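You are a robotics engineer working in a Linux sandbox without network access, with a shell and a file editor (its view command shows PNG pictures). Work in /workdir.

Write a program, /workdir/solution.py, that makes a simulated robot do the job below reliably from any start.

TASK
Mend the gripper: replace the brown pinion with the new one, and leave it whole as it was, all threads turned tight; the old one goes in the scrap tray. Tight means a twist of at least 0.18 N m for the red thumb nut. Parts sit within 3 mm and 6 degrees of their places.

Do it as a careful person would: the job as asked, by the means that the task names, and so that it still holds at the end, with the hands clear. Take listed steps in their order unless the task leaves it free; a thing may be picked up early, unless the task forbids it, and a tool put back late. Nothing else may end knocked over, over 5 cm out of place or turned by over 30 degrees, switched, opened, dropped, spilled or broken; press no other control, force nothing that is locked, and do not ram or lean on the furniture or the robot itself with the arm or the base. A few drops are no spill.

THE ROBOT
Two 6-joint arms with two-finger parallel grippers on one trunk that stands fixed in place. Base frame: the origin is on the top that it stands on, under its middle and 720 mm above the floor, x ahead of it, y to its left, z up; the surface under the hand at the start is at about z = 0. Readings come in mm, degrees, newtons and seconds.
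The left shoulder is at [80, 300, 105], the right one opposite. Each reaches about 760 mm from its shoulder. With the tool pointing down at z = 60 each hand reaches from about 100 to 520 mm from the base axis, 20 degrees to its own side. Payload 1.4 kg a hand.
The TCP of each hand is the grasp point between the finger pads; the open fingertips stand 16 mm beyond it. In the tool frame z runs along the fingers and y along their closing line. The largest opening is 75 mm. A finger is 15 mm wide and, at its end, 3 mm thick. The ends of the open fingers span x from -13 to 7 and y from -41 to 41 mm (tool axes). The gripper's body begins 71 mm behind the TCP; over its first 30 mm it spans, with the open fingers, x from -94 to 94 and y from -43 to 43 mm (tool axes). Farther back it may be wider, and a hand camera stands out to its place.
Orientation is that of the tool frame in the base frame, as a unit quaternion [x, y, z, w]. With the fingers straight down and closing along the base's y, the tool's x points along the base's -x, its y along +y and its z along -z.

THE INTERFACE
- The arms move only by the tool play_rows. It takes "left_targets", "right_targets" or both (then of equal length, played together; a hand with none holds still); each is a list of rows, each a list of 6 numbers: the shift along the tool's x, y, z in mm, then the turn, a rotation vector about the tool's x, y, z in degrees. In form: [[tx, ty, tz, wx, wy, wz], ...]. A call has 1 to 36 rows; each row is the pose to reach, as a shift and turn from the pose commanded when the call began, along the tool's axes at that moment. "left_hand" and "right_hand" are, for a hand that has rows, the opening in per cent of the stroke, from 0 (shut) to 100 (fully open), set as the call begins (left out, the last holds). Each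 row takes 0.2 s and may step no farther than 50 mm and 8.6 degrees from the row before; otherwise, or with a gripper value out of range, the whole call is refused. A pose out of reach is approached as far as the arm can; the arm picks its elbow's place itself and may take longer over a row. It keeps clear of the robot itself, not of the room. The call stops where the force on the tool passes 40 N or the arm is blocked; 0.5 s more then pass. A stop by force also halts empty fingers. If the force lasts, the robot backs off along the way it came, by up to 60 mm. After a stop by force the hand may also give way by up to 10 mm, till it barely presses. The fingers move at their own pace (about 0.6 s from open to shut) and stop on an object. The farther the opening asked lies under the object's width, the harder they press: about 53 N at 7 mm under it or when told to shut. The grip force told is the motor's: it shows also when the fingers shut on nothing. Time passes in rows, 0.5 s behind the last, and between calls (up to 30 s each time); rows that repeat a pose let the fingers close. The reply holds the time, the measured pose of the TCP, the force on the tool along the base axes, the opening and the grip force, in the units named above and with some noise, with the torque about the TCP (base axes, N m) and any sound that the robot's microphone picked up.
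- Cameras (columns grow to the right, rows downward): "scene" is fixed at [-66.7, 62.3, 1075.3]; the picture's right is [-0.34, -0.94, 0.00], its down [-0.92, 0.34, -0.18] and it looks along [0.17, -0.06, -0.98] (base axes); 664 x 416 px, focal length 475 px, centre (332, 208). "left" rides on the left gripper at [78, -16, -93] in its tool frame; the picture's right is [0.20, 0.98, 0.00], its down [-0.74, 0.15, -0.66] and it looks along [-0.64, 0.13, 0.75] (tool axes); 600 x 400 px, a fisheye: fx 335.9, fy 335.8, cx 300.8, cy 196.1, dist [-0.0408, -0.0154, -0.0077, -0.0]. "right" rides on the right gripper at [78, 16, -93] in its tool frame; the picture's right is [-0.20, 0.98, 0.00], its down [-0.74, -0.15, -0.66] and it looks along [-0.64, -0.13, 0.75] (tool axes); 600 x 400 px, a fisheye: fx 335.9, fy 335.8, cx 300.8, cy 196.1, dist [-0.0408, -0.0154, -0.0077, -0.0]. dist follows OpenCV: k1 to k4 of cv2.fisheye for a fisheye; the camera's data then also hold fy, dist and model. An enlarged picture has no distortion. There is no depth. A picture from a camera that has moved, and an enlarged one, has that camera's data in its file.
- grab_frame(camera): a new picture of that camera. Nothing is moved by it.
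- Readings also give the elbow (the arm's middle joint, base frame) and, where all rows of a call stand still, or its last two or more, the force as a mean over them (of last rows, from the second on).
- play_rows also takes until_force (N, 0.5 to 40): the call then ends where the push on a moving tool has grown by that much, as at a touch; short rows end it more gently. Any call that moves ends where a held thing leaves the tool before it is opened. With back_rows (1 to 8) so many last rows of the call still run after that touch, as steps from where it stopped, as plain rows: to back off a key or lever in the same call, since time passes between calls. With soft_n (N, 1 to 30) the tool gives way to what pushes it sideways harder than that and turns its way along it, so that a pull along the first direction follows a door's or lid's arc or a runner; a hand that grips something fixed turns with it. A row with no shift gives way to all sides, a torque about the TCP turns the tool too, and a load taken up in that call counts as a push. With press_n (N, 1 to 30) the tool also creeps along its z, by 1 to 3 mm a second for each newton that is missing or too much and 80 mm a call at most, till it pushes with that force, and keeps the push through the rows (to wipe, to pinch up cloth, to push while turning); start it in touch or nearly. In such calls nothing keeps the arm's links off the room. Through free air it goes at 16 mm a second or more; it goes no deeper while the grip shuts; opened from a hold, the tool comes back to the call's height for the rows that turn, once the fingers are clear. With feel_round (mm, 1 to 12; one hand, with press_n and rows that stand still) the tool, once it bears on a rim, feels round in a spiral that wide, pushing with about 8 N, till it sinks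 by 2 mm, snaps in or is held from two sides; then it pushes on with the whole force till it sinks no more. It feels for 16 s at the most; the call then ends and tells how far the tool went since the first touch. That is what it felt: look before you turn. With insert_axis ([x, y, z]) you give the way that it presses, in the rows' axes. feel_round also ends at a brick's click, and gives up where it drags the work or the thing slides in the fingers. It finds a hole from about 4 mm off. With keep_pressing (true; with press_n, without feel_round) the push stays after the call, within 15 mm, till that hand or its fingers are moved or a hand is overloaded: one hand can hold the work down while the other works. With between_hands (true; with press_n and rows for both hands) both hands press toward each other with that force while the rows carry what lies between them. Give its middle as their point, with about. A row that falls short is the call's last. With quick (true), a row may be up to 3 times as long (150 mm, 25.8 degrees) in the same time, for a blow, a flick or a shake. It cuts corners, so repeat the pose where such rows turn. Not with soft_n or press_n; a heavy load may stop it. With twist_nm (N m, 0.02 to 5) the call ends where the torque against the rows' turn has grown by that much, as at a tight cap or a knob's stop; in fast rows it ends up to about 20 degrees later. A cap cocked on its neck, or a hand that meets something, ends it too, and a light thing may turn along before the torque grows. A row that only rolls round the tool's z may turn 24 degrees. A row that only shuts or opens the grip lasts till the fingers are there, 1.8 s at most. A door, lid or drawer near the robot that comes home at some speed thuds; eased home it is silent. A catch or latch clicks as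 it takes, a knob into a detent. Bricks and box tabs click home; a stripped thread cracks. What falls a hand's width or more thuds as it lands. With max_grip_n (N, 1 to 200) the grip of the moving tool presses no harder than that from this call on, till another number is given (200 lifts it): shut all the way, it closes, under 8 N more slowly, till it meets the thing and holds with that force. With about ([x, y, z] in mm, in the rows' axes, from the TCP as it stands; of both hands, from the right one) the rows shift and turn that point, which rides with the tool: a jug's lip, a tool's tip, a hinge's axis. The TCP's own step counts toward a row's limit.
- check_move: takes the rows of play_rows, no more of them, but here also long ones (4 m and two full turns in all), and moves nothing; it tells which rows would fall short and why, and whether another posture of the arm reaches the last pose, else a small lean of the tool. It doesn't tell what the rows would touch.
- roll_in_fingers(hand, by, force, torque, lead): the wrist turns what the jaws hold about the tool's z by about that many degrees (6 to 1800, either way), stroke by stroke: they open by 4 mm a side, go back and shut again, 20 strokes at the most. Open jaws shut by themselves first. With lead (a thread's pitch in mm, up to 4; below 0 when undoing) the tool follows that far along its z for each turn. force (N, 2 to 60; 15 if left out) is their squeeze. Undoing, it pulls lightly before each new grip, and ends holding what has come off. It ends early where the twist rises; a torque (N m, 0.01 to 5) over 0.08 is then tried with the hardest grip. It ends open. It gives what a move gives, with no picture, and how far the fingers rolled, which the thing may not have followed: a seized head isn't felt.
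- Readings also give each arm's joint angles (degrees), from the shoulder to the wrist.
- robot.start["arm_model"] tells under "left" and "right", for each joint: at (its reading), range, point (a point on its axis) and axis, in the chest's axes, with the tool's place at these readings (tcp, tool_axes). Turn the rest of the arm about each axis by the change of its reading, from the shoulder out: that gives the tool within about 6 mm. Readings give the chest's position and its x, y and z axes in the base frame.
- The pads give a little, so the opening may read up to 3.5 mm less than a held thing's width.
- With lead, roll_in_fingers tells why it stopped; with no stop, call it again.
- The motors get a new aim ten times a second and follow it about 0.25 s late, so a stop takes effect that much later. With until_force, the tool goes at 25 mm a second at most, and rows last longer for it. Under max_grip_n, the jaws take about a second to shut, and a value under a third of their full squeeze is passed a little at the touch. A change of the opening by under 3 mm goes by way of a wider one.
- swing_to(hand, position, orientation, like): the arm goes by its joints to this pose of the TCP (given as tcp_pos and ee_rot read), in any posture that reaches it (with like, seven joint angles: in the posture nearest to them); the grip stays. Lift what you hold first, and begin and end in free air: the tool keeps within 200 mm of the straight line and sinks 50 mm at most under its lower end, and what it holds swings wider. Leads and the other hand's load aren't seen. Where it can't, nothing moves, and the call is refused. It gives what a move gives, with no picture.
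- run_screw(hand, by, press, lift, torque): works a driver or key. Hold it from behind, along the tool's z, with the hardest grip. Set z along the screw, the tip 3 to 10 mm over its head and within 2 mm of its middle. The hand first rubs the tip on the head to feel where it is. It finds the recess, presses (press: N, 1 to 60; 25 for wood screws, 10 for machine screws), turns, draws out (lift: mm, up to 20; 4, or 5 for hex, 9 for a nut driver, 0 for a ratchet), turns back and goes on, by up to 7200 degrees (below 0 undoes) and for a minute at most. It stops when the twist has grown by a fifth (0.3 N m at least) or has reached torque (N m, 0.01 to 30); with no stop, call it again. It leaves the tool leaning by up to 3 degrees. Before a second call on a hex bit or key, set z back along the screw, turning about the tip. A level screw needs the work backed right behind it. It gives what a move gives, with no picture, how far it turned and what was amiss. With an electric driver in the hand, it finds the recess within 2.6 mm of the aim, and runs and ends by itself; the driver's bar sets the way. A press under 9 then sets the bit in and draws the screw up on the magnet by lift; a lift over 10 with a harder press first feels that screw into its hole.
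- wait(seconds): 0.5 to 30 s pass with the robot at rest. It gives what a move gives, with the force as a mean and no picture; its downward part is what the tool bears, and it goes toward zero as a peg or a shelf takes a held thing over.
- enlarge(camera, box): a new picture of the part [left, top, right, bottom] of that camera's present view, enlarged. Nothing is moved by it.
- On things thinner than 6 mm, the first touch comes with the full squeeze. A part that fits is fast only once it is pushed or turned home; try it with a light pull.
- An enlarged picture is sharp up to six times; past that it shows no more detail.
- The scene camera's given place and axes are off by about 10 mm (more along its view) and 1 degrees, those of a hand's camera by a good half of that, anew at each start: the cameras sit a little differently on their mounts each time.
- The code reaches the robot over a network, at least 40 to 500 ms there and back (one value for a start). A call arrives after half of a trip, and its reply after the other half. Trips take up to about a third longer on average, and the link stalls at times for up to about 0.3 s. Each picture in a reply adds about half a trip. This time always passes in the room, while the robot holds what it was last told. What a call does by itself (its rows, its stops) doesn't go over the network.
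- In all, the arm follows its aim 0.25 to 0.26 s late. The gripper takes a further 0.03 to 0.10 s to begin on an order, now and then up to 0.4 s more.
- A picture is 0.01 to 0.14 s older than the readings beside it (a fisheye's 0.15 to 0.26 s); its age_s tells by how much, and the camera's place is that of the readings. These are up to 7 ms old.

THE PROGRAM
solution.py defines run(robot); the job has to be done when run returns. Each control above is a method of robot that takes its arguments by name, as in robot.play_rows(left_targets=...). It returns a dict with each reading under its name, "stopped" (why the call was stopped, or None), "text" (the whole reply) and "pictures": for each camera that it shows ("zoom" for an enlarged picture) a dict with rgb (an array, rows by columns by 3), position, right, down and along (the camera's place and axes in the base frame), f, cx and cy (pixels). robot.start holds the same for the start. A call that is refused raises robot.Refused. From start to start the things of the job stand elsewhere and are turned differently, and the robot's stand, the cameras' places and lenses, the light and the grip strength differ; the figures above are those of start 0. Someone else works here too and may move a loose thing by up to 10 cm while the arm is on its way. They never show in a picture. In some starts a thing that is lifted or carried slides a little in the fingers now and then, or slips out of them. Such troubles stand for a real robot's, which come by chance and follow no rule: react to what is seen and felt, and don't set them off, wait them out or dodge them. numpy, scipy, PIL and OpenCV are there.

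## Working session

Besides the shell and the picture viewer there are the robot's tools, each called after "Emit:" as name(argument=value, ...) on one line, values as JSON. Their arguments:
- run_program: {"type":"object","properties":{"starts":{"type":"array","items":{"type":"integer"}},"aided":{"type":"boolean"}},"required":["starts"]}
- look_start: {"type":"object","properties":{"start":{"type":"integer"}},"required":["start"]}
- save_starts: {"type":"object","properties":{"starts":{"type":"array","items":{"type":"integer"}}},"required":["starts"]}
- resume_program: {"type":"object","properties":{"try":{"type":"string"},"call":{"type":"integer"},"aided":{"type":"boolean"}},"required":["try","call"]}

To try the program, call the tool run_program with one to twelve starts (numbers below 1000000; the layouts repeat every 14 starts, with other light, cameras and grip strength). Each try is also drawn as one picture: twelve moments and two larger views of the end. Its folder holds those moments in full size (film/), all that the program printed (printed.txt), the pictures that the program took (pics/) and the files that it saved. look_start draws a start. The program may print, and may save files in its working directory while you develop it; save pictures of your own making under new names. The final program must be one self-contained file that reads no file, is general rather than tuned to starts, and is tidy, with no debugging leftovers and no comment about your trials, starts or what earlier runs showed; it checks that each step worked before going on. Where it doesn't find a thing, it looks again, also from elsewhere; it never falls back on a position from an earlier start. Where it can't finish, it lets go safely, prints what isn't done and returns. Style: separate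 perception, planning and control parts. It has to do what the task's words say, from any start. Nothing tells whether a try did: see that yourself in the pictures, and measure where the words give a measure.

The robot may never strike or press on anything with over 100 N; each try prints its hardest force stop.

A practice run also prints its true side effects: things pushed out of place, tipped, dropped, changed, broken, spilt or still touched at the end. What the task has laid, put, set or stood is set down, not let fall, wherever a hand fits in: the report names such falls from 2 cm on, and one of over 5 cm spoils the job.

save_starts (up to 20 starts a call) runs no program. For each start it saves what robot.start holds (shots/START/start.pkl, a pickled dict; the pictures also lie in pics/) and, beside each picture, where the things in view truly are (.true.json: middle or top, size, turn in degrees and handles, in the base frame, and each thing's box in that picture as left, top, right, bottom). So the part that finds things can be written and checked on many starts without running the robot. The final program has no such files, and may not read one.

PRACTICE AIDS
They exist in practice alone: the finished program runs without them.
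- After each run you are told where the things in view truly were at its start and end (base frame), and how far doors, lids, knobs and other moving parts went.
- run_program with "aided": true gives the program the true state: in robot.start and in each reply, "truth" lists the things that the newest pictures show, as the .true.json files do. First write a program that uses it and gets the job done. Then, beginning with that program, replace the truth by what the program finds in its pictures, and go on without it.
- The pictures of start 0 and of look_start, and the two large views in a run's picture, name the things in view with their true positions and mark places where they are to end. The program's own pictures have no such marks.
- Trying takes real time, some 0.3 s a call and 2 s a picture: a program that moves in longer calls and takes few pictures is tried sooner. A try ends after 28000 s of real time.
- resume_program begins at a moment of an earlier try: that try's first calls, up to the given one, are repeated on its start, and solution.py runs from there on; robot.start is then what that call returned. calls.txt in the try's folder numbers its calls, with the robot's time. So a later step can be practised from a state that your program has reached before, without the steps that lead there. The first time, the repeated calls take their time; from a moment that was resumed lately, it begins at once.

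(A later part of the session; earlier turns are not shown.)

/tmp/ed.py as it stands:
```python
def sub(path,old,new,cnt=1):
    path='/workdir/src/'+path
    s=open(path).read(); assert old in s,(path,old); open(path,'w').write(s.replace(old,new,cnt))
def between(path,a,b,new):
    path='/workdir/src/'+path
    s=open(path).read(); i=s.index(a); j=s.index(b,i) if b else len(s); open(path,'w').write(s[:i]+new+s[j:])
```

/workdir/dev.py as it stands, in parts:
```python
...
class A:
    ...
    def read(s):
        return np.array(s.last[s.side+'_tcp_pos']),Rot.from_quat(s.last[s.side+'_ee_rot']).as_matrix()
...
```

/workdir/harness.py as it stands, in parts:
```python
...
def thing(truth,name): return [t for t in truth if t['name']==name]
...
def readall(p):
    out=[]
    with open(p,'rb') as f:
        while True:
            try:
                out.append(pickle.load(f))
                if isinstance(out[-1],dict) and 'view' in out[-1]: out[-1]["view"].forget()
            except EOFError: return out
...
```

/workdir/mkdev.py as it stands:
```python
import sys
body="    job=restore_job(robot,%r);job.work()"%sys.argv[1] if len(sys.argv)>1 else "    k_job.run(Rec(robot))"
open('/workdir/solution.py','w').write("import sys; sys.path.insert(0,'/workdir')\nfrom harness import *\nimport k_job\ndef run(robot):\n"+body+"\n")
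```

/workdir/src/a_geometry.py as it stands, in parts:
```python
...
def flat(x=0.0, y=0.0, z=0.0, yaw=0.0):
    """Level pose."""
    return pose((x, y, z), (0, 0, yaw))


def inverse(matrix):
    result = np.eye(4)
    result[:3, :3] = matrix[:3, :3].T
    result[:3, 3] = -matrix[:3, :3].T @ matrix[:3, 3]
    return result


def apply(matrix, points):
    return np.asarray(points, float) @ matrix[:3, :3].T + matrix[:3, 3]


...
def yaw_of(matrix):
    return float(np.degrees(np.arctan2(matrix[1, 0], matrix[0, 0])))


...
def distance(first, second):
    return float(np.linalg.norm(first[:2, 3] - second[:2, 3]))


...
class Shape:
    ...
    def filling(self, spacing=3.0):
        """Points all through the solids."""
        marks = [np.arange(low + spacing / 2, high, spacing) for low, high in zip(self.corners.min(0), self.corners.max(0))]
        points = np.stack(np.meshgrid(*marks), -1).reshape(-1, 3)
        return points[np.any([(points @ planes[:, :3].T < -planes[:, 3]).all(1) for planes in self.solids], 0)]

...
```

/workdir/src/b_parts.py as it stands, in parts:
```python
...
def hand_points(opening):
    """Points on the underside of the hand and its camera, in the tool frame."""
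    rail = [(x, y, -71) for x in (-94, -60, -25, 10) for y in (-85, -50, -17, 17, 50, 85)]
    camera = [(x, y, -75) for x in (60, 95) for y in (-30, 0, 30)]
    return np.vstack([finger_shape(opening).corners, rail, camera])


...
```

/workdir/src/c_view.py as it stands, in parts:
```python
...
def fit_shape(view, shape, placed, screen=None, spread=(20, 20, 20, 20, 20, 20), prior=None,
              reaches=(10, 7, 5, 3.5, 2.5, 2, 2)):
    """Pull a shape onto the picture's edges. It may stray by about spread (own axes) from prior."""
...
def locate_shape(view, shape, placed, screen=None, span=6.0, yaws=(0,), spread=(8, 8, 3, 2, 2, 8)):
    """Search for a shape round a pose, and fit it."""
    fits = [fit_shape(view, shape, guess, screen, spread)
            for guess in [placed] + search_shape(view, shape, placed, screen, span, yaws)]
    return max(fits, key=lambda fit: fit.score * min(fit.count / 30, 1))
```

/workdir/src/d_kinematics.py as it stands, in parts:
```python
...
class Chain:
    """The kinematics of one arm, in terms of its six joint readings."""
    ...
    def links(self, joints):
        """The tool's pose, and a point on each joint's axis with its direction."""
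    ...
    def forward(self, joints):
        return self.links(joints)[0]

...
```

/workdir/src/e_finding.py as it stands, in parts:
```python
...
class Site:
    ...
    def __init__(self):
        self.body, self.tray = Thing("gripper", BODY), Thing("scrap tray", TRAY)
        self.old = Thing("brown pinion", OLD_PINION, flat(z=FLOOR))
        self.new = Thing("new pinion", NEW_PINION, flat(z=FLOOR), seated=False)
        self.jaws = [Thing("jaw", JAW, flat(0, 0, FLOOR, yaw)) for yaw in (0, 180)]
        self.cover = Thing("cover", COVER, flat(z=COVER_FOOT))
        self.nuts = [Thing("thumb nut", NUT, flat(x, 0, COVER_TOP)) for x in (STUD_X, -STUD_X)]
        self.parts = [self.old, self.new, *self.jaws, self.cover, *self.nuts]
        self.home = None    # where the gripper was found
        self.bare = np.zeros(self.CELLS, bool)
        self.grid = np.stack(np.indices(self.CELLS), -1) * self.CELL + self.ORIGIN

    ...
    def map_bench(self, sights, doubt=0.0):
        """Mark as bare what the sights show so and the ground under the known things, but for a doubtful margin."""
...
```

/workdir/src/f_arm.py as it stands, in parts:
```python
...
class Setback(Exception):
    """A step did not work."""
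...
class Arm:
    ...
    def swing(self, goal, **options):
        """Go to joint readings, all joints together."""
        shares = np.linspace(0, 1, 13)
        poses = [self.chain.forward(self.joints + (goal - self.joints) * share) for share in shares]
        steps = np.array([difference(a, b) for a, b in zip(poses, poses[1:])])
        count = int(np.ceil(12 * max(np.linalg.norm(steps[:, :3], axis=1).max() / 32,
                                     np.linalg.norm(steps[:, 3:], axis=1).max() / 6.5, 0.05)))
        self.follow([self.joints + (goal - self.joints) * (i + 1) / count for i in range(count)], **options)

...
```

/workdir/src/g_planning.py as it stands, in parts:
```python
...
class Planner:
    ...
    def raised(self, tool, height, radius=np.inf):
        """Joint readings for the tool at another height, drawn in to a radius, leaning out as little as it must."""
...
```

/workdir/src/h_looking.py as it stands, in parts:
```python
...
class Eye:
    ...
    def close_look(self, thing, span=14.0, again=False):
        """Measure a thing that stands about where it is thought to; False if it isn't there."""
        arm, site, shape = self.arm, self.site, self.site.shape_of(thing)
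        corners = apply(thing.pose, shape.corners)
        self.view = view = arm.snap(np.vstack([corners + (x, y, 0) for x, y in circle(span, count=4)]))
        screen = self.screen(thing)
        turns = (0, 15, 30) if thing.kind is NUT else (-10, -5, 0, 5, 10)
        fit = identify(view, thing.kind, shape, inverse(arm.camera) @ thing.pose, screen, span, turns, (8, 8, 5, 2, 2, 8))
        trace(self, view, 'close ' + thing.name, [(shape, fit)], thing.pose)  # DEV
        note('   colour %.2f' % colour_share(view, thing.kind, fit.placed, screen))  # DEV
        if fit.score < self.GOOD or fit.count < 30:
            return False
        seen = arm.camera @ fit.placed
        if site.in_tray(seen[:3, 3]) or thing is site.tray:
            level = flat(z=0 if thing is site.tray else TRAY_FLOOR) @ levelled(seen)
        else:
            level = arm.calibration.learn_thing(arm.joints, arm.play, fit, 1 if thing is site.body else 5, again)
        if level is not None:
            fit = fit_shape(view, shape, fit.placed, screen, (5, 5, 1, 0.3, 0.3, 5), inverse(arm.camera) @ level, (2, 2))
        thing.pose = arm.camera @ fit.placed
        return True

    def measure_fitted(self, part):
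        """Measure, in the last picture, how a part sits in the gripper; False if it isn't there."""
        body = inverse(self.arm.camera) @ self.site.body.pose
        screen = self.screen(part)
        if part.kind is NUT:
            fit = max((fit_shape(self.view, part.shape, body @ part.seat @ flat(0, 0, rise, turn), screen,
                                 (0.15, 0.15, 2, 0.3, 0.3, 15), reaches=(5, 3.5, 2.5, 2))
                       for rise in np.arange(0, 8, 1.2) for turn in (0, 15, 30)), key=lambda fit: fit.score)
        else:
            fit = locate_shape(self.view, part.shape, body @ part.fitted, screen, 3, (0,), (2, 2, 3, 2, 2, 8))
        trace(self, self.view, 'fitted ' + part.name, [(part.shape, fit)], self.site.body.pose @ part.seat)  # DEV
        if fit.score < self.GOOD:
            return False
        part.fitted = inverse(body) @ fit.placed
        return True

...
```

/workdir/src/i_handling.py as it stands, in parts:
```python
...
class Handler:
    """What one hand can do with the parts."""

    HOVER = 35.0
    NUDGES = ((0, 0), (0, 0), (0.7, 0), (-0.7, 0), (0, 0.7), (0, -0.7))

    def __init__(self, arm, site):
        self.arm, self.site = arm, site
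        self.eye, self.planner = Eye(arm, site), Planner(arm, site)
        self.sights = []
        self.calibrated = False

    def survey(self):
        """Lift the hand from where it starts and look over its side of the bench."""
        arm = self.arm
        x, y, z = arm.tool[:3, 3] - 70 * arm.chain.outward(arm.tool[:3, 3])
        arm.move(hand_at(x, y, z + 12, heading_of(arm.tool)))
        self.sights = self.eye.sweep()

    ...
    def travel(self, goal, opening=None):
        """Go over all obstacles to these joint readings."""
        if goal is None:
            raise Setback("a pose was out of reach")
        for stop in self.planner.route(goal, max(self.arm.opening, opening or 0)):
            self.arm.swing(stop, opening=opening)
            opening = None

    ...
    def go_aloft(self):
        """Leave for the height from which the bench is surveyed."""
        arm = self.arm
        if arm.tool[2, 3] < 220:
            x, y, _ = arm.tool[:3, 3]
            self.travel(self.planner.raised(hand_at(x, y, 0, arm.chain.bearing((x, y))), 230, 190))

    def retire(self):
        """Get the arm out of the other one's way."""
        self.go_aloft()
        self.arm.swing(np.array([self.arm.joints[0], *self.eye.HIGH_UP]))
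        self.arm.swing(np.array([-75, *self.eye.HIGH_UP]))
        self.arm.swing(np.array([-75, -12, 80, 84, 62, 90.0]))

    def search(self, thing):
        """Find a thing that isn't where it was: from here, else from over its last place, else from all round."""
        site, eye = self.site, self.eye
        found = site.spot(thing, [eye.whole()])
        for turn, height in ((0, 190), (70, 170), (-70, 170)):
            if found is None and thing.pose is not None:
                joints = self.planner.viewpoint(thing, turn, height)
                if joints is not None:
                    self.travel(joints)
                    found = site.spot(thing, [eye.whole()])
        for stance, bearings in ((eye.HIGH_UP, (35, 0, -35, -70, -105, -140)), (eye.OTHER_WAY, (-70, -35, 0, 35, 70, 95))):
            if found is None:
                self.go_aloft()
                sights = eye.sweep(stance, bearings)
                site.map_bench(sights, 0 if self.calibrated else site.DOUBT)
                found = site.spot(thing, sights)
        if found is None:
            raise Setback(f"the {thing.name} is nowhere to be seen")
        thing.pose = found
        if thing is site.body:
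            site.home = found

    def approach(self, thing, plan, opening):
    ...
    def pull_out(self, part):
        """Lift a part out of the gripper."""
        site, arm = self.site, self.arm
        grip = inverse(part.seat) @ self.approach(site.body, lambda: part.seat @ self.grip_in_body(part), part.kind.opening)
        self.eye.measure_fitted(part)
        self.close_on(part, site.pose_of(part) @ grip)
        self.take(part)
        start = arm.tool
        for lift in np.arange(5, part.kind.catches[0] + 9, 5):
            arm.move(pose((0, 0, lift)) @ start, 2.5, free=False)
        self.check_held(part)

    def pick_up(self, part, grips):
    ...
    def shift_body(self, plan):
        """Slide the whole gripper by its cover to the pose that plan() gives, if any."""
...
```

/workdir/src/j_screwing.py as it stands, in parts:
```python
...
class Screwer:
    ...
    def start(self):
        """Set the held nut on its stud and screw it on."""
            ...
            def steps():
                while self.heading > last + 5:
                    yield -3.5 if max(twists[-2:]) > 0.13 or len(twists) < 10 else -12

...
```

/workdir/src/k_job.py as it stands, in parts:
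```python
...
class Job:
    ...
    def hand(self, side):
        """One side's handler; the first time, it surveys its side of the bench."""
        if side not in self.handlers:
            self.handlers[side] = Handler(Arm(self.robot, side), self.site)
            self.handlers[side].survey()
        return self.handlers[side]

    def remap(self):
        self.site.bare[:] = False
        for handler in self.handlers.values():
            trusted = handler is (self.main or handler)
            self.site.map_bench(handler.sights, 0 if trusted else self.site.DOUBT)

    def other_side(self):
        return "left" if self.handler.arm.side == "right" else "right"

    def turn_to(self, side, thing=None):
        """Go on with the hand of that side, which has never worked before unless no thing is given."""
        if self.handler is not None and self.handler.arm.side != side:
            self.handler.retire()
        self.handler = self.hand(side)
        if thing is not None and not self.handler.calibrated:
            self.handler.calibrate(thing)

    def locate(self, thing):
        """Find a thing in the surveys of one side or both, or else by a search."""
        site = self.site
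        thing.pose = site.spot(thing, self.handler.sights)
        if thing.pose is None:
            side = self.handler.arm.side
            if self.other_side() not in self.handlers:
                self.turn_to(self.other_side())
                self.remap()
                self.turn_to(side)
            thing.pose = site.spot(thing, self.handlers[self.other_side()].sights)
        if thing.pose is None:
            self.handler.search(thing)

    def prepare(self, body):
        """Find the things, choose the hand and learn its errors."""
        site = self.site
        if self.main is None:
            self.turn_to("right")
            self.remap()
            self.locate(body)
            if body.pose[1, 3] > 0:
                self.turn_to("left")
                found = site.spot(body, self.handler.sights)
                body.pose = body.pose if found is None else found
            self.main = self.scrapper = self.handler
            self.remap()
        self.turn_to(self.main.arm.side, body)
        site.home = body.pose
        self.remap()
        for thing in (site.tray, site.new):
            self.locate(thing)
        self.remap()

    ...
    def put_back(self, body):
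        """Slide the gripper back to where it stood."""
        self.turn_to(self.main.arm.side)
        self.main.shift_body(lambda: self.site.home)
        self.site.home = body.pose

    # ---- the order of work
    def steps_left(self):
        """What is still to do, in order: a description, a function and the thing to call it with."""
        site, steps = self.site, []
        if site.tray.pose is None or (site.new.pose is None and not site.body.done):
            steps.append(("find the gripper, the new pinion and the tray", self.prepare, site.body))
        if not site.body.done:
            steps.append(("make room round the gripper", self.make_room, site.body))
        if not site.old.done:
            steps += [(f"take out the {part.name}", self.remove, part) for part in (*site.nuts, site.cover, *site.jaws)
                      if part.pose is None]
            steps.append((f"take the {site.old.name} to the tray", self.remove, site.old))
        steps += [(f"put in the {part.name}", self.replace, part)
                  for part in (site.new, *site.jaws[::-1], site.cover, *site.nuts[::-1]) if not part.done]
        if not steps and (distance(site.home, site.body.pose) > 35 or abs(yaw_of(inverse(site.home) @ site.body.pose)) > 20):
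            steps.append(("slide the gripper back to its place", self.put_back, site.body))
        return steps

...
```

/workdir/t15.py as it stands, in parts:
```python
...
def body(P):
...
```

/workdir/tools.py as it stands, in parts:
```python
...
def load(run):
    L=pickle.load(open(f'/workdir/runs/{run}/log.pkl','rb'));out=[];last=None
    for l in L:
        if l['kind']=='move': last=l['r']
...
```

View /tmp/m.png

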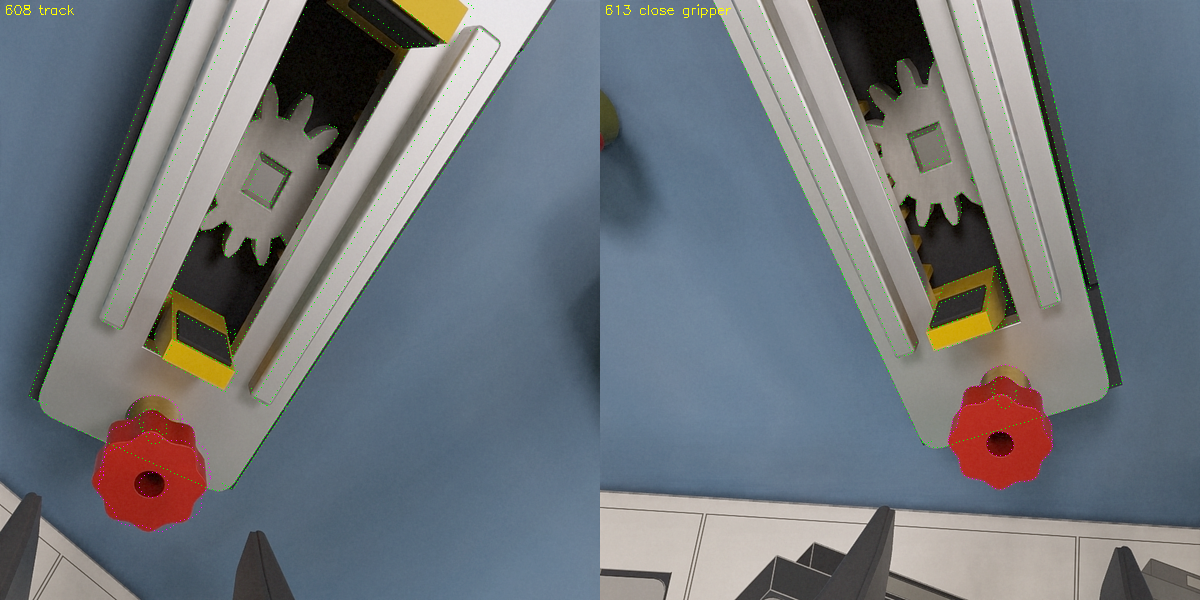

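```bash
cd /workdir && cat > /tmp/e3.py <<'E'
exec(open('/tmp/ed.py').read())
between('h_looking.py','        if part.kind is NUT:\n            fit = max((fit_shape(self.view','        else:\n            fit = locate_shape(self.view, part.shape, body @ part.fitted','''        if part.kind is NUT:
            for slack in (0.15, 0.7):
                fit = max((fit_shape(self.view, part.shape, body @ part.seat @ flat(0, 0, rise, turn), screen,
                                     (slack, slack, 2, 2 * slack, 2 * slack, 15), reaches=(5, 3.5, 2.5, 2))
                           for rise in np.arange(0, 8, 1.2) for turn in (0, 15, 30)), key=lambda fit: fit.score)
                if fit.score > self.GOOD + 0.1:
                    break
''')
sub('h_looking.py','''        thing.pose = arm.camera @ fit.placed
        return True
''','''        thing.pose = arm.camera @ fit.placed
        if thing is site.body and site.home is None:
            site.home = thing.pose
        return True
''')
sub('i_handling.py','''            site.home = found
''','''            site.home = None
''')
sub('e_finding.py','self.home = None    # where the gripper was found','self.home = None    # where the gripper stood when it was last found')
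between('i_handling.py','    def retire','    def search(','''    def retire(self):
        """Get the arm out of the other one's way."""
        if np.abs(self.arm.joints - self.RESTING).max() > 5:
            self.go_aloft()
            self.arm.swing(np.array([self.arm.joints[0], *self.eye.HIGH_UP]))
            self.arm.swing(np.array([self.RESTING[0], *self.eye.HIGH_UP]))
            self.arm.swing(self.RESTING)

''')
sub('i_handling.py','''    NUDGES =''','''    RESTING = np.array([-75.0, -15, 78, 84, 62, 90])
    NUDGES =''')
sub('i_handling.py','''        start = arm.tool
        self.rise(start[2, 3] + 12, 3)
        arm.swing(self.planner.raised(start, max(start[2, 3] + 25, 125)))
''','''        start = arm.tool
        if start[2, 3] < 120:
            self.rise(start[2, 3] + 12, 3)
            self.travel(self.planner.raised(start, max(start[2, 3] + 25, 125 if not held else 0)))
''')
sub('f_arm.py','''        shares = np.linspace(0, 1, 13)
''','''        if goal is None:
            raise Setback("a pose was out of reach")
        shares = np.linspace(0, 1, 13)
''')
sub('k_job.py','''            self.handlers[side].survey()
''','''            self.handlers[side].survey()
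            self.site.map_bench(self.handlers[side].sights, self.site.DOUBT if self.main else 0)
''')
sub('k_job.py','''            trusted = handler is (self.main or handler)
            self.site.map_bench(handler.sights, 0 if trusted else self.site.DOUBT)
''','''            self.site.map_bench(handler.sights, 0 if handler is self.main else self.site.DOUBT)
''')
sub('k_job.py','''                self.turn_to(self.other_side())
                self.remap()
''','''                self.turn_to(self.other_side())
''')
sub('k_job.py','''            self.turn_to("right")
            self.remap()
''','''            self.turn_to("right")
''')
sub('k_job.py','''"""Go on with the hand of that side, which has never worked before unless no thing is given."""''','''"""Go on with the hand of that side; if it is to work, it learns its errors on the thing first."""''')
sub('k_job.py','''        if not steps and (distance(site.home, site.body.pose) > 35 or abs(yaw_of(inverse(site.home) @ site.body.pose)) > 20):
            steps.append(("slide the gripper back to its place", self.put_back, site.body))
''','''        if not steps and site.home is not None:
            if distance(site.home, site.body.pose) > 35 or abs(yaw_of(inverse(site.home) @ site.body.pose)) > 20:
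                steps.append(("slide the gripper back to its place", self.put_back, site.body))
''')
sub('k_job.py','''        self.main.shift_body(lambda: self.site.home)
        self.site.home = body.pose
''','''        self.main.shift_body(lambda: self.site.home)
        self.site.home = None
''')
E
python /tmp/e3.py && python - <<'E'
from harness import *
from k_job import *
st=pickle.load(open('shots/0/start.pkl','rb'))
ch=Chain(st,'right')
for j in ([-75,-15,78,84,62,90],[-75,-30,100,84,62,90],[-75,-20,76,84,62,90]):
    T=ch.forward(np.array(j,float));P=apply(T,hand_points(75));print(j,T[:3,3],P.min(0),P.max(0),ch.links(np.array(j,float))[1][2])
print(ch.limits)
for k in (NUT,COVER,JAW,NEW_PINION): print(len(k.filling),k.filling.mean(0))
E
```

```text
[-75, -15, 78, 84, 62, 90] [ 237.96 -513.08  356.87] [ 104.53 -602.29  322.24] [ 275.86 -415.11  466.16] [  47.44 -253.4   360.06]
[-75, -30, 100, 84, 62, 90] [ 220.8  -449.03  293.94] [  86.55 -545.08  262.6 ] [ 262.21 -353.04  406.7 ] [  30.96 -191.89  333.68]
[-75, -20, 76, 84, 62, 90] [ 231.8  -490.07  386.54] [  99.49 -571.56  346.13] [ 266.31 -386.47  492.8 ] [  41.75 -232.18  353.13]
[[-148.  173.]
 [ -88.  118.]
 [   2.  175.]
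 [ -88.   88.]
 [   2.  178.]
 [-118.  118.]]
320 [ 0.1   0.1  21.23]
1582 [-0.04 -1.48  5.21]
518 [-20.    14.37  14.49]
207 [0.11 0.11 4.5 ]
```

```bash
cd /workdir && python mkdev.py && cat solution.py && free -m && cat /sys/fs/cgroup/memory.max 2>/dev/null; df -h /workdir | tail -1; du -sh runs
```

```text
import sys; sys.path.insert(0,'/workdir')
from harness import *
import k_job
def run(robot):
    k_job.run(Rec(robot))
               total        used        free      shared  buff/cache   available
Mem:            3984         354        3410          13         444        3630
Swap:              0           0           0
/dev/vda        252G  4.7G   77G   6% /
2.1G	runs
```

Emit:
run_program(starts=[14,17,18,19,20,21,22,23,24,25,27,40], aided=true)

```text
start 14: the program ran to its end; ended at 1256 s after 769 calls; force stops 0; side effects: none; picture: runs/025_start14/film.png
truly, at the start (base frame, mm): gripper body middle [198.0, -205.0, 31.0], turned -2.0 degrees; new pinion middle [49.0, -535.0, 5.0], turned 100.0 degrees; yellow jaw middle [186.0, -194.0, 52.0], turned -2.0 degrees; yellow jaw middle [210.0, -217.0, 52.0], turned 178.0 degrees; slotted cover middle [198.0, -205.0, 53.0], turned -2.0 degrees; red thumb nut middle [140.0, -203.0, 69.0], turned -2.0 degrees; red thumb nut middle [256.0, -208.0, 69.0], turned -2.0 degrees; brown pinion middle [198.0, -205.0, 33.0], turned -2.0 degrees; leaflet middle [486.0, -97.0, 133.0], turned -103.0 degrees; scrap tray middle [112.0, 156.0, 14.0], turned -83.0 degrees
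truly, at the end (base frame, mm): gripper body middle [195.0, -214.0, 31.0], turned -5.0 degrees; new pinion middle [194.0, -214.0, 33.0], turned -96.0 degrees; yellow jaw middle [183.0, -201.0, 52.0], turned -5.0 degrees; yellow jaw middle [205.0, -226.0, 52.0], turned 174.0 degrees; slotted cover middle [194.0, -213.0, 53.0], turned -5.0 degrees; red thumb nut middle [137.0, -208.0, 69.0], turned -85.0 degrees; red thumb nut middle [252.0, -219.0, 69.0], turned -131.0 degrees; brown pinion middle [107.0, 159.0, 9.0], turned -98.0 degrees; grip scrap top [112.0, 156.0, 4.0], turned -83.0 degrees; leaflet middle [486.0, -97.0, 133.0], turned -103.0 degrees
The gripper is mended, and the brown pinion is in the scrap tray.

start 17: the program ran to its end; ended at 1085 s after 735 calls; force stops 0; side effects: none; picture: runs/025_start17/film.png
truly, at the start (base frame, mm): gripper body middle [231.0, -352.0, 31.0], turned -56.0 degrees; new pinion middle [43.0, -434.0, 5.0], turned -107.0 degrees; yellow jaw middle [233.0, -336.0, 52.0], turned -56.0 degrees; yellow jaw middle [228.0, -369.0, 52.0], turned 124.0 degrees; slotted cover middle [231.0, -352.0, 53.0], turned -56.0 degrees; red thumb nut middle [198.0, -304.0, 69.0], turned -56.0 degrees; red thumb nut middle [263.0, -400.0, 69.0], turned -56.0 degrees; brown pinion middle [231.0, -352.0, 33.0], turned -56.0 degrees; grip scrap top [294.0, -127.0, 4.0], turned 102.0 degrees; leaflet middle [535.0, -217.0, 133.0], turned -89.0 degrees; scrap tray middle [294.0, -127.0, 14.0], turned 102.0 degrees
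truly, at the end (base frame, mm): gripper body middle [227.0, -352.0, 31.0], turned -57.0 degrees; new pinion middle [227.0, -352.0, 33.0], turned 32.0 degrees; yellow jaw middle [230.0, -335.0, 52.0], turned -57.0 degrees; yellow jaw middle [224.0, -368.0, 52.0], turned 122.0 degrees; slotted cover middle [227.0, -351.0, 53.0], turned -58.0 degrees; red thumb nut middle [196.0, -303.0, 69.0], turned -93.0 degrees; red thumb nut middle [258.0, -401.0, 69.0], turned -132.0 degrees; brown pinion middle [293.0, -128.0, 9.0], turned -33.0 degrees; grip scrap top [294.0, -127.0, 4.0], turned 102.0 degrees; scrap tray middle [294.0, -127.0, 14.0], turned 102.0 degrees; leaflet middle [535.0, -217.0, 133.0], turned -89.0 degrees
The gripper is mended, and the brown pinion is in the scrap tray.

start 18: the program ran to its end; ended at 1436 s after 791 calls; force stops 0; side effects: none; picture: runs/025_start18/film.png
truly, at the start (base frame, mm): gripper body middle [217.0, -350.0, 31.0], turned -118.0 degrees; new pinion middle [235.0, -560.0, 5.0], turned -5.0 degrees; yellow jaw middle [233.0, -345.0, 52.0], turned -118.0 degrees; yellow jaw middle [202.0, -356.0, 52.0], turned 62.0 degrees; slotted cover middle [217.0, -350.0, 53.0], turned -118.0 degrees; red thumb nut middle [245.0, -299.0, 69.0], turned -118.0 degrees; red thumb nut middle [190.0, -401.0, 69.0], turned -118.0 degrees; brown pinion middle [217.0, -350.0, 33.0], turned -118.0 degrees; grip scrap top [115.0, 76.0, 4.0], turned -83.0 degrees; leaflet middle [451.0, -411.0, 133.0], turned -80.0 degrees; scrap tray middle [115.0, 76.0, 14.0], turned -83.0 degrees
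truly, at the end (base frame, mm): gripper body middle [214.0, -349.0, 31.0], turned -117.0 degrees; new pinion middle [214.0, -349.0, 33.0], turned 60.0 degrees; yellow jaw middle [229.0, -343.0, 52.0], turned -117.0 degrees; yellow jaw middle [199.0, -354.0, 52.0], turned 63.0 degrees; slotted cover middle [214.0, -349.0, 53.0], turned -117.0 degrees; red thumb nut middle [241.0, -297.0, 69.0], turned 168.0 degrees; red thumb nut middle [188.0, -401.0, 69.0], turned -100.0 degrees; scrap tray middle [115.0, 76.0, 14.0], turned -83.0 degrees
The gripper is mended, and the brown pinion is in the scrap tray.

start 19: the program ran to its end; ended at 1297 s after 848 calls; force stops 0; side effects: none; picture: runs/025_start19/film.png
truly, at the start (base frame, mm): gripper body middle [303.0, 194.0, 31.0], turned -113.0 degrees; yellow jaw middle [318.0, 201.0, 52.0], turned -113.0 degrees; yellow jaw middle [288.0, 186.0, 52.0], turned 67.0 degrees; slotted cover middle [303.0, 194.0, 53.0], turned -113.0 degrees; red thumb nut middle [326.0, 247.0, 69.0], turned -113.0 degrees; red thumb nut middle [280.0, 140.0, 69.0], turned -113.0 degrees; brown pinion middle [303.0, 194.0, 33.0], turned -113.0 degrees; leaflet middle [519.0, 277.0, 133.0], turned -90.0 degrees; scrap tray middle [183.0, 433.0, 14.0], turned -102.0 degrees
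truly, at the end (base frame, mm): gripper body middle [298.0, 193.0, 31.0], turned -110.0 degrees; new pinion middle [298.0, 193.0, 33.0], turned -21.0 degrees; yellow jaw middle [312.0, 200.0, 52.0], turned -111.0 degrees; yellow jaw middle [283.0, 185.0, 52.0], turned 70.0 degrees; slotted cover middle [297.0, 193.0, 53.0], turned -110.0 degrees; red thumb nut middle [318.0, 247.0, 69.0], turned 172.0 degrees; red thumb nut middle [278.0, 138.0, 69.0], turned 173.0 degrees; brown pinion middle [183.0, 432.0, 9.0], turned -27.0 degrees; grip scrap top [183.0, 433.0, 4.0], turned -102.0 degrees; scrap tray middle [183.0, 433.0, 14.0], turned -102.0 degrees; leaflet middle [519.0, 277.0, 133.0], turned -90.0 degrees
The gripper is mended, and the brown pinion is in the scrap tray.

start 20: the program ran to its end; ended at 1278 s after 989 calls; force stops 0; side effects: none; picture: runs/025_start20/film.png
truly, at the start (base frame, mm): gripper body middle [181.0, -101.0, 31.0], turned -30.0 degrees; new pinion middle [204.0, -294.0, 5.0], turned 51.0 degrees; yellow jaw middle [175.0, -85.0, 52.0], turned -30.0 degrees; yellow jaw middle [186.0, -116.0, 52.0], turned 150.0 degrees; slotted cover middle [181.0, -101.0, 53.0], turned -30.0 degrees; red thumb nut middle [130.0, -72.0, 69.0], turned -30.0 degrees; red thumb nut middle [231.0, -129.0, 69.0], turned -30.0 degrees; brown pinion middle [181.0, -101.0, 33.0], turned -30.0 degrees; grip scrap top [126.0, 154.0, 4.0], turned -119.0 degrees; leaflet middle [397.0, -228.0, 133.0], turned -90.0 degrees; scrap tray middle [126.0, 154.0, 14.0], turned -119.0 degrees
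truly, at the end (base frame, mm): gripper body middle [184.0, -105.0, 31.0], turned -33.0 degrees; new pinion middle [184.0, -104.0, 33.0], turned 55.0 degrees; yellow jaw middle [179.0, -89.0, 52.0], turned -33.0 degrees; yellow jaw middle [187.0, -120.0, 52.0], turned 147.0 degrees; slotted cover middle [184.0, -105.0, 53.0], turned -33.0 degrees; red thumb nut middle [36.0, -117.0, 16.0], turned -93.0 degrees; red thumb nut middle [250.0, -40.0, 16.0], turned -55.0 degrees; brown pinion middle [128.0, 153.0, 9.0], turned -73.0 degrees; grip scrap top [126.0, 154.0, 4.0], turned -119.0 degrees; leaflet middle [397.0, -228.0, 133.0], turned -90.0 degrees; scrap tray middle [126.0, 154.0, 14.0], turned -119.0 degrees
Stopped: could not put in the thumb nut: the thumb nut doesn't go in.
Not done: put in the thumb nut; put in the thumb nut

start 21: the program ran to its end; ended at 1331 s after 863 calls; force stops 0; side effects: none; picture: runs/025_start21/film.png
truly, at the start (base frame, mm): gripper body middle [246.0, 227.0, 31.0], turned -60.0 degrees; new pinion middle [128.0, -57.0, 5.0], turned -136.0 degrees; yellow jaw middle [249.0, 244.0, 52.0], turned -60.0 degrees; yellow jaw middle [243.0, 211.0, 52.0], turned 120.0 degrees; slotted cover middle [246.0, 227.0, 53.0], turned -60.0 degrees; red thumb nut middle [217.0, 278.0, 69.0], turned -60.0 degrees; red thumb nut middle [275.0, 177.0, 69.0], turned -60.0 degrees; brown pinion middle [246.0, 227.0, 33.0], turned -60.0 degrees; grip scrap top [221.0, 532.0, 4.0], turned -75.0 degrees; leaflet middle [472.0, 328.0, 133.0], turned -81.0 degrees; scrap tray middle [221.0, 532.0, 14.0], turned -75.0 degrees
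truly, at the end (base frame, mm): gripper body middle [235.0, 228.0, 31.0], turned -73.0 degrees; new pinion middle [235.0, 228.0, 33.0], turned -74.0 degrees; yellow jaw middle [241.0, 243.0, 52.0], turned -73.0 degrees; yellow jaw middle [227.0, 214.0, 52.0], turned 107.0 degrees; slotted cover middle [234.0, 229.0, 53.0], turned -73.0 degrees; red thumb nut middle [218.0, 284.0, 69.0], turned -103.0 degrees; red thumb nut middle [252.0, 173.0, 69.0], turned -152.0 degrees; brown pinion middle [223.0, 530.0, 9.0], turned -30.0 degrees; grip scrap top [221.0, 532.0, 4.0], turned -75.0 degrees; leaflet middle [487.0, 331.0, 133.0], turned -83.0 degrees; scrap tray middle [221.0, 532.0, 14.0], turned -75.0 degrees
The gripper is mended, and the brown pinion is in the scrap tray.

start 22: the program ran to its end; ended at 1388 s after 799 calls; force stops 0; side effects: none; picture: runs/025_start22/film.png
truly, at the start (base frame, mm): gripper body middle [141.0, -106.0, 31.0], turned -47.0 degrees; new pinion middle [231.0, -220.0, 5.0], turned 114.0 degrees; yellow jaw middle [141.0, -89.0, 52.0], turned -47.0 degrees; yellow jaw middle [142.0, -123.0, 52.0], turned 133.0 degrees; slotted cover middle [141.0, -106.0, 53.0], turned -47.0 degrees; red thumb nut middle [102.0, -64.0, 69.0], turned -47.0 degrees; red thumb nut middle [181.0, -148.0, 69.0], turned -47.0 degrees; brown pinion middle [141.0, -106.0, 33.0], turned -47.0 degrees; grip scrap top [119.0, 94.0, 4.0], turned -108.0 degrees; leaflet middle [482.0, -109.0, 133.0], turned -104.0 degrees; scrap tray middle [119.0, 94.0, 14.0], turned -108.0 degrees
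truly, at the end (base frame, mm): gripper body middle [145.0, -106.0, 31.0], turned -52.0 degrees; new pinion middle [145.0, -106.0, 33.0], turned 127.0 degrees; yellow jaw middle [145.0, -90.0, 52.0], turned -52.0 degrees; yellow jaw middle [143.0, -122.0, 52.0], turned 128.0 degrees; slotted cover middle [144.0, -106.0, 53.0], turned -52.0 degrees; red thumb nut middle [109.0, -61.0, 69.0], turned -177.0 degrees; red thumb nut middle [180.0, -152.0, 69.0], turned -85.0 degrees; brown pinion middle [120.0, 93.0, 9.0], turned -93.0 degrees; grip scrap top [119.0, 94.0, 4.0], turned -108.0 degrees; scrap tray middle [119.0, 94.0, 14.0], turned -108.0 degrees; leaflet middle [482.0, -109.0, 133.0], turned -104.0 degrees
The gripper is mended, and the brown pinion is in the scrap tray.

start 23: the program ran to its end; ended at 2349 s after 1341 calls; force stops 0; side effects: none; picture: runs/025_start23/film.png
truly, at the start (base frame, mm): gripper body middle [122.0, -476.0, 31.0], turned -167.0 degrees; new pinion middle [147.0, -311.0, 5.0], turned 115.0 degrees; yellow jaw middle [137.0, -484.0, 52.0], turned -167.0 degrees; yellow jaw middle [108.0, -468.0, 52.0], turned 13.0 degrees; slotted cover middle [122.0, -476.0, 53.0], turned -167.0 degrees; red thumb nut middle [179.0, -464.0, 69.0], turned -167.0 degrees; red thumb nut middle [66.0, -489.0, 69.0], turned -167.0 degrees; brown pinion middle [122.0, -476.0, 33.0], turned -167.0 degrees; grip scrap top [69.0, -160.0, 4.0], turned 150.0 degrees; leaflet middle [419.0, -292.0, 133.0], turned -83.0 degrees; scrap tray middle [69.0, -160.0, 14.0], turned 150.0 degrees
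truly, at the end (base frame, mm): gripper body middle [16.0, -512.0, 31.0], turned -3.0 degrees; new pinion middle [16.0, -512.0, 33.0], turned -96.0 degrees; yellow jaw middle [4.0, -500.0, 52.0], turned -3.0 degrees; yellow jaw middle [26.0, -524.0, 52.0], turned 177.0 degrees; slotted cover middle [16.0, -513.0, 53.0], turned -3.0 degrees; red thumb nut middle [92.0, -628.0, 11.0], turned -110.0 degrees; red thumb nut middle [73.0, -516.0, 69.0], turned -80.0 degrees; brown pinion middle [70.0, -159.0, 9.0], turned -45.0 degrees; grip scrap top [69.0, -160.0, 4.0], turned 150.0 degrees
Stopped: could not put in the thumb nut: the thumb nut can't be pinned down.
Not done: put in the thumb nut; put in the thumb nut

start 24: the program ran to its end; ended at 1218 s after 766 calls; force stops 0; side effects: none; picture: runs/025_start24/film.png
truly, at the start (base frame, mm): gripper body middle [109.0, -530.0, 31.0], turned -35.0 degrees; new pinion middle [26.0, -690.0, 5.0], turned -105.0 degrees; yellow jaw middle [105.0, -513.0, 52.0], turned -35.0 degrees; yellow jaw middle [113.0, -546.0, 52.0], turned 145.0 degrees; slotted cover middle [109.0, -530.0, 53.0], turned -35.0 degrees; red thumb nut middle [62.0, -496.0, 69.0], turned -35.0 degrees; red thumb nut middle [156.0, -563.0, 69.0], turned -35.0 degrees; grip scrap top [282.0, -97.0, 4.0], turned -85.0 degrees; leaflet middle [381.0, -438.0, 133.0], turned -104.0 degrees; scrap tray middle [282.0, -97.0, 14.0], turned -85.0 degrees
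truly, at the end (base frame, mm): gripper body middle [111.0, -526.0, 31.0], turned -34.0 degrees; new pinion middle [111.0, -526.0, 33.0], turned -126.0 degrees; yellow jaw middle [107.0, -510.0, 52.0], turned -34.0 degrees; yellow jaw middle [114.0, -542.0, 52.0], turned 146.0 degrees; slotted cover middle [111.0, -526.0, 53.0], turned -34.0 degrees; red thumb nut middle [63.0, -493.0, 69.0], turned -112.0 degrees; red thumb nut middle [159.0, -558.0, 69.0], turned -68.0 degrees; leaflet middle [381.0, -438.0, 133.0], turned -104.0 degrees; scrap tray middle [282.0, -97.0, 14.0], turned -85.0 degrees
The gripper is mended, and the brown pinion is in the scrap tray.

start 25: the program ran to its end; ended at 1073 s after 847 calls; force stops 0; side effects: none; picture: runs/025_start25/film.png
truly, at the start (base frame, mm): gripper body middle [203.0, 215.0, 31.0], turned -95.0 degrees; new pinion middle [95.0, 134.0, 5.0], turned -104.0 degrees; yellow jaw middle [215.0, 227.0, 52.0], turned -95.0 degrees; yellow jaw middle [191.0, 204.0, 52.0], turned 85.0 degrees; slotted cover middle [203.0, 215.0, 53.0], turned -95.0 degrees; red thumb nut middle [207.0, 273.0, 69.0], turned -95.0 degrees; red thumb nut middle [198.0, 158.0, 69.0], turned -95.0 degrees; brown pinion middle [203.0, 215.0, 33.0], turned -95.0 degrees; grip scrap top [156.0, 456.0, 4.0], turned -113.0 degrees; leaflet middle [430.0, 294.0, 133.0], turned -69.0 degrees; scrap tray middle [156.0, 456.0, 14.0], turned -113.0 degrees
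truly, at the end (base frame, mm): gripper body middle [204.0, 217.0, 31.0], turned -92.0 degrees; yellow jaw middle [216.0, 229.0, 52.0], turned -92.0 degrees; yellow jaw middle [193.0, 205.0, 52.0], turned 87.0 degrees; slotted cover middle [204.0, 217.0, 53.0], turned -92.0 degrees; red thumb nut middle [303.0, 175.0, 16.0], turned 178.0 degrees; red thumb nut middle [152.0, 271.0, 11.0], turned 159.0 degrees; brown pinion middle [155.0, 456.0, 9.0], turned -8.0 degrees; grip scrap top [156.0, 456.0, 4.0], turned -113.0 degrees; scrap tray middle [156.0, 456.0, 14.0], turned -113.0 degrees; leaflet middle [430.0, 294.0, 133.0], turned -69.0 degrees
Stopped: could not put in the thumb nut: the thumb nut's seat is out of reach.
Not done: put in the thumb nut; put in the thumb nut

start 27: the program ran to its end; ended at 1044 s after 758 calls; force stops 0; side effects: none; picture: runs/025_start27/film.png
truly, at the start (base frame, mm): gripper body middle [271.0, 194.0, 31.0], turned -69.0 degrees; new pinion middle [79.0, 114.0, 5.0], turned -91.0 degrees; yellow jaw middle [277.0, 210.0, 52.0], turned -69.0 degrees; yellow jaw middle [265.0, 178.0, 52.0], turned 111.0 degrees; slotted cover middle [271.0, 194.0, 53.0], turned -69.0 degrees; red thumb nut middle [250.0, 248.0, 69.0], turned -69.0 degrees; red thumb nut middle [292.0, 140.0, 69.0], turned -69.0 degrees; brown pinion middle [271.0, 194.0, 33.0], turned -69.0 degrees; grip scrap top [287.0, 425.0, 4.0], turned -120.0 degrees; leaflet middle [501.0, 312.0, 133.0], turned -97.0 degrees; scrap tray middle [287.0, 425.0, 14.0], turned -120.0 degrees
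truly, at the end (base frame, mm): gripper body middle [271.0, 195.0, 31.0], turned -66.0 degrees; new pinion middle [271.0, 195.0, 33.0], turned -66.0 degrees; yellow jaw middle [276.0, 211.0, 52.0], turned -66.0 degrees; yellow jaw middle [266.0, 179.0, 52.0], turned 114.0 degrees; slotted cover middle [240.0, 75.0, 24.0], turned -72.0 degrees; red thumb nut middle [230.0, 47.0, 12.0], turned -147.0 degrees; red thumb nut middle [184.0, 139.0, 16.0], turned -117.0 degrees; brown pinion middle [288.0, 424.0, 9.0], turned -45.0 degrees; scrap tray middle [287.0, 425.0, 14.0], turned -120.0 degrees; leaflet middle [501.0, 312.0, 133.0], turned -97.0 degrees
Stopped: could not put in the cover: the cover can't be pinned down.
Not done: put in the cover; put in the thumb nut; put in the thumb nut

start 40: the program ran to its end; ended at 1806 s after 1013 calls; force stops 0; side effects: none; picture: runs/025_start40/film.png
truly, at the start (base frame, mm): gripper body middle [179.0, 201.0, 31.0], turned -80.0 degrees; new pinion middle [119.0, 66.0, 5.0], turned 21.0 degrees; yellow jaw middle [188.0, 216.0, 52.0], turned -80.0 degrees; yellow jaw middle [171.0, 187.0, 52.0], turned 100.0 degrees; slotted cover middle [179.0, 201.0, 53.0], turned -80.0 degrees; red thumb nut middle [169.0, 258.0, 69.0], turned -80.0 degrees; red thumb nut middle [190.0, 144.0, 69.0], turned -80.0 degrees; brown pinion middle [179.0, 201.0, 33.0], turned -80.0 degrees; grip scrap top [238.0, 420.0, 4.0], turned -132.0 degrees; scrap tray middle [238.0, 420.0, 14.0], turned -132.0 degrees; leaflet middle [487.0, 369.0, 133.0], turned -104.0 degrees
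truly, at the end (base frame, mm): gripper body middle [181.0, 202.0, 31.0], turned -77.0 degrees; new pinion middle [181.0, 202.0, 33.0], turned 100.0 degrees; yellow jaw middle [190.0, 216.0, 52.0], turned -77.0 degrees; yellow jaw middle [173.0, 188.0, 52.0], turned 103.0 degrees; slotted cover middle [182.0, 202.0, 53.0], turned -77.0 degrees; red thumb nut middle [169.0, 259.0, 69.0], turned -155.0 degrees; red thumb nut middle [194.0, 145.0, 69.0], turned -157.0 degrees; brown pinion middle [238.0, 419.0, 9.0], turned -27.0 degrees; grip scrap top [238.0, 420.0, 4.0], turned -132.0 degrees; scrap tray middle [238.0, 420.0, 14.0], turned -132.0 degrees; leaflet middle [487.0, 369.0, 133.0], turned -104.0 degrees
The gripper is mended, and the brown pinion is in the scrap tray.
```

```bash
cd /workdir; for s in 14 17 18 19 20 21 22 23 24 25 27 40; do echo "--- $s"; grep -E "^!!|route:|left the tool" runs/025_start$s/log.txt | grep -v "^!!.*left the tool" | sed 's/| body.*//; s/\[.stopped.*//' | cut -c1-150 | uniq -c | head -22; done
```

```text
--- 14
--- 17
--- 18
      2    route: best room -35
      1 !! setback put in the new pinion | the arm stopped (out of reach) 
--- 19
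--- 20
      1    route: best room -60
      1    route: best room -73
      2    route: best room 4
      2    route: best room -66
      2    route: best room -78
      1 !! setback put in the cover | the fingers shut to 52 mm on the cover 
      6 !! setback put in the thumb nut | the thumb nut doesn't go in 
--- 21
--- 22
      2    route: best room -98
      1    route: best room -93
      1 !! setback put in the cover | the cover sticks on its way down 
--- 23
      1 !! setback put in the new pinion | the arm stopped (out of reach) 
      1 !! setback put in the thumb nut | the nut got tight before it was down 
      1 !! setback put in the thumb nut | the fingers missed the nut 
      4 !! setback put in the thumb nut | the thumb nut can't be pinned down 
--- 24
--- 25
      1 !! setback put in the thumb nut | the fingers missed the nut 
      1    route: best room -1
      1    route: best room -12
      1    route: best room -24
      1    route: best room 4
      1    route: best room -29
      1    route: best room 4
      1    route: best room -4
      1    route: best room -72
      1 !! setback put in the thumb nut | a pose was out of reach 
      1    route: best room 1
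      1    route: best room 7
      1    route: best room 2
      1    route: best room -20
      1    route: best room 5
      1    route: best room 7
      1    route: best room -127
      1    route: best room -134
      1 !! setback put in the thumb nut | the thumb nut is out of reach 
      7 !! setback put in the thumb nut | the thumb nut's seat is out of reach 
--- 27
      1    #253 play_rows stopped in row 9 (left hand): the held thing left the tool; the commanded pose is now the measured one 
      6 !! setback put in the cover | the cover can't be pinned down 
--- 40
```

```bash
cd /workdir && grep -n -B3 -A32 "#253 play_rows" runs/025_start27/log.txt | grep -v "spot\|surprise\|check_move" | cut -c1-300 | head -40; python - <<'E'
from harness import *
C=readall('runs/025_start27/calls.pkl')
for n,k,a,r in C:
    if 246<=n<=256 and k=='play_rows':
        print(n,len(a['left_targets']),np.array(a['left_targets'][-1]),r.get('time'),r.get('left_gripper_width'),r.get('left_tcp_pos'),[ (t['centre'],t['tilt']) for t in r['truth'] if 'cover' in t['name']], [l for l in r['text'].split('\n') if 'sound' in l or 'thud' in l])
E
```

```text
182-  #250 held cover s0.81 n440 [ 0.    0.02 -0.06  0.27  0.19  0.18]
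184-   parking cover [170.   5.] yaw -69 cost 268
185:   #253 play_rows stopped in row 9 (left hand): the held thing left the tool; the commanded pose is now the measured one ['stopped in row 9 (left hand): the held thing left the tool; the commanded pose is now the measured one']
186-!! setback take out the cover | the arm stopped (stopped in row 9 (left hand): the held thing left the tool; the commanded pose is now the measured one) | body 271,195,31 y-66; pini 79,114,5 y-91; jaw 277,210,52 y-66; jaw 266,179,52 y114; cove 240,75,24 y-72 t37; nut 230,47,12 y-147 t90; nut 184
187-== #253 t446 real732 cpu42 mem206 take out the cover | body 271,195,31 y-66; pini 79,114,5 y-91; jaw 277,210,52 y-66; jaw 266,179,52 y114; cove 240,75,24 y-72 t37; nut 230,47,12 y-147 t90; nut 184,139,16 y-117; pini 271,195,33 y-69; tray 287,425,14 y-120
189-  #260 close cover s0.02 n399 [ 0.55 -0.09  0.53  0.05 -0.02  0.59]
190-   colour 0.00
209-== #273 t470 real761 cpu46 mem206 take out the jaw | body 271,195,31 y-66; pini 79,114,5 y-91; jaw 277,210,52 y-66; jaw 266,179,52 y114; cove 240,75,24 y-72 t37; nut 230,47,12 y-147 t90; nut 184,139,16 y-117; pini 271,195,33 y-69; tray 287,425,14 y-120
211-  #276 close gripper s0.68 n713 [-1.32  1.16  1.28  0.55  0.45  0.49]
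212-   colour 0.54
214-  #276 fitted jaw s0.69 n120 [ 0.63  0.03  0.18 -0.38  0.    0.12]
215-   close_on [-0.67  0.11  0.62 -0.03 -0.17  0.14]
216-  #286 held jaw s0.64 n245 [ 0.66  0.91 -2.22  0.16  1.23  0.12]
246 5 [ 1.08  1.41 -5.1  -0.18  0.1  -0.26] 437.2 45.5 [269.1, 197.7, 86.3] [([272.0, 194.0, 68.0], 0)] []
247 5 [-0.59 -1.19 -4.93  0.1  -0.06  0.03] 438.9 45.5 [269.5, 197.6, 92.0] [([272.0, 194.0, 74.0], 0)] []
248 5 [-0.17 -0.42 -5.04 -0.12  0.08  0.12] 440.5 45.5 [269.3, 196.7, 96.5] [([272.0, 194.0, 79.0], 0)] []
249 5 [ 1.12  1.48 -5.03 -0.02  0.   -0.28] 442.1 45.5 [269.5, 197.6, 101.3] [([272.0, 194.0, 84.0], 0)] []
252 2 [ -1.15  -1.46 -12.16   0.04   0.09   0.49] 444.0 45.5 [270.1, 196.5, 115.2] [([273.0, 193.0, 97.0], 0)] []
253 9 [-114.08 -182.95    4.33    0.51    1.47    4.76] 446.5 0.0 [164.7, 12.4, 120.0] [([240.0, 75.0, 24.0], 37)] []
254 3 [0. 0. 0. 0. 0. 0.] 447.7 0.0 [165.2, 12.8, 120.0] [([240.0, 75.0, 24.0], 37)] []
255 3 [ 0.19  0.58 -0.06  0.06  0.06 -0.14] 448.9 9.9 [165.6, 13.0, 120.0] [([240.0, 75.0, 24.0], 37)] []
256 6 [ -0.29  -0.77 -12.3   -0.01   0.24   0.1 ] 450.7 9.9 [165.4, 13.9, 131.9] [([240.0, 75.0, 24.0], 37)] []
```

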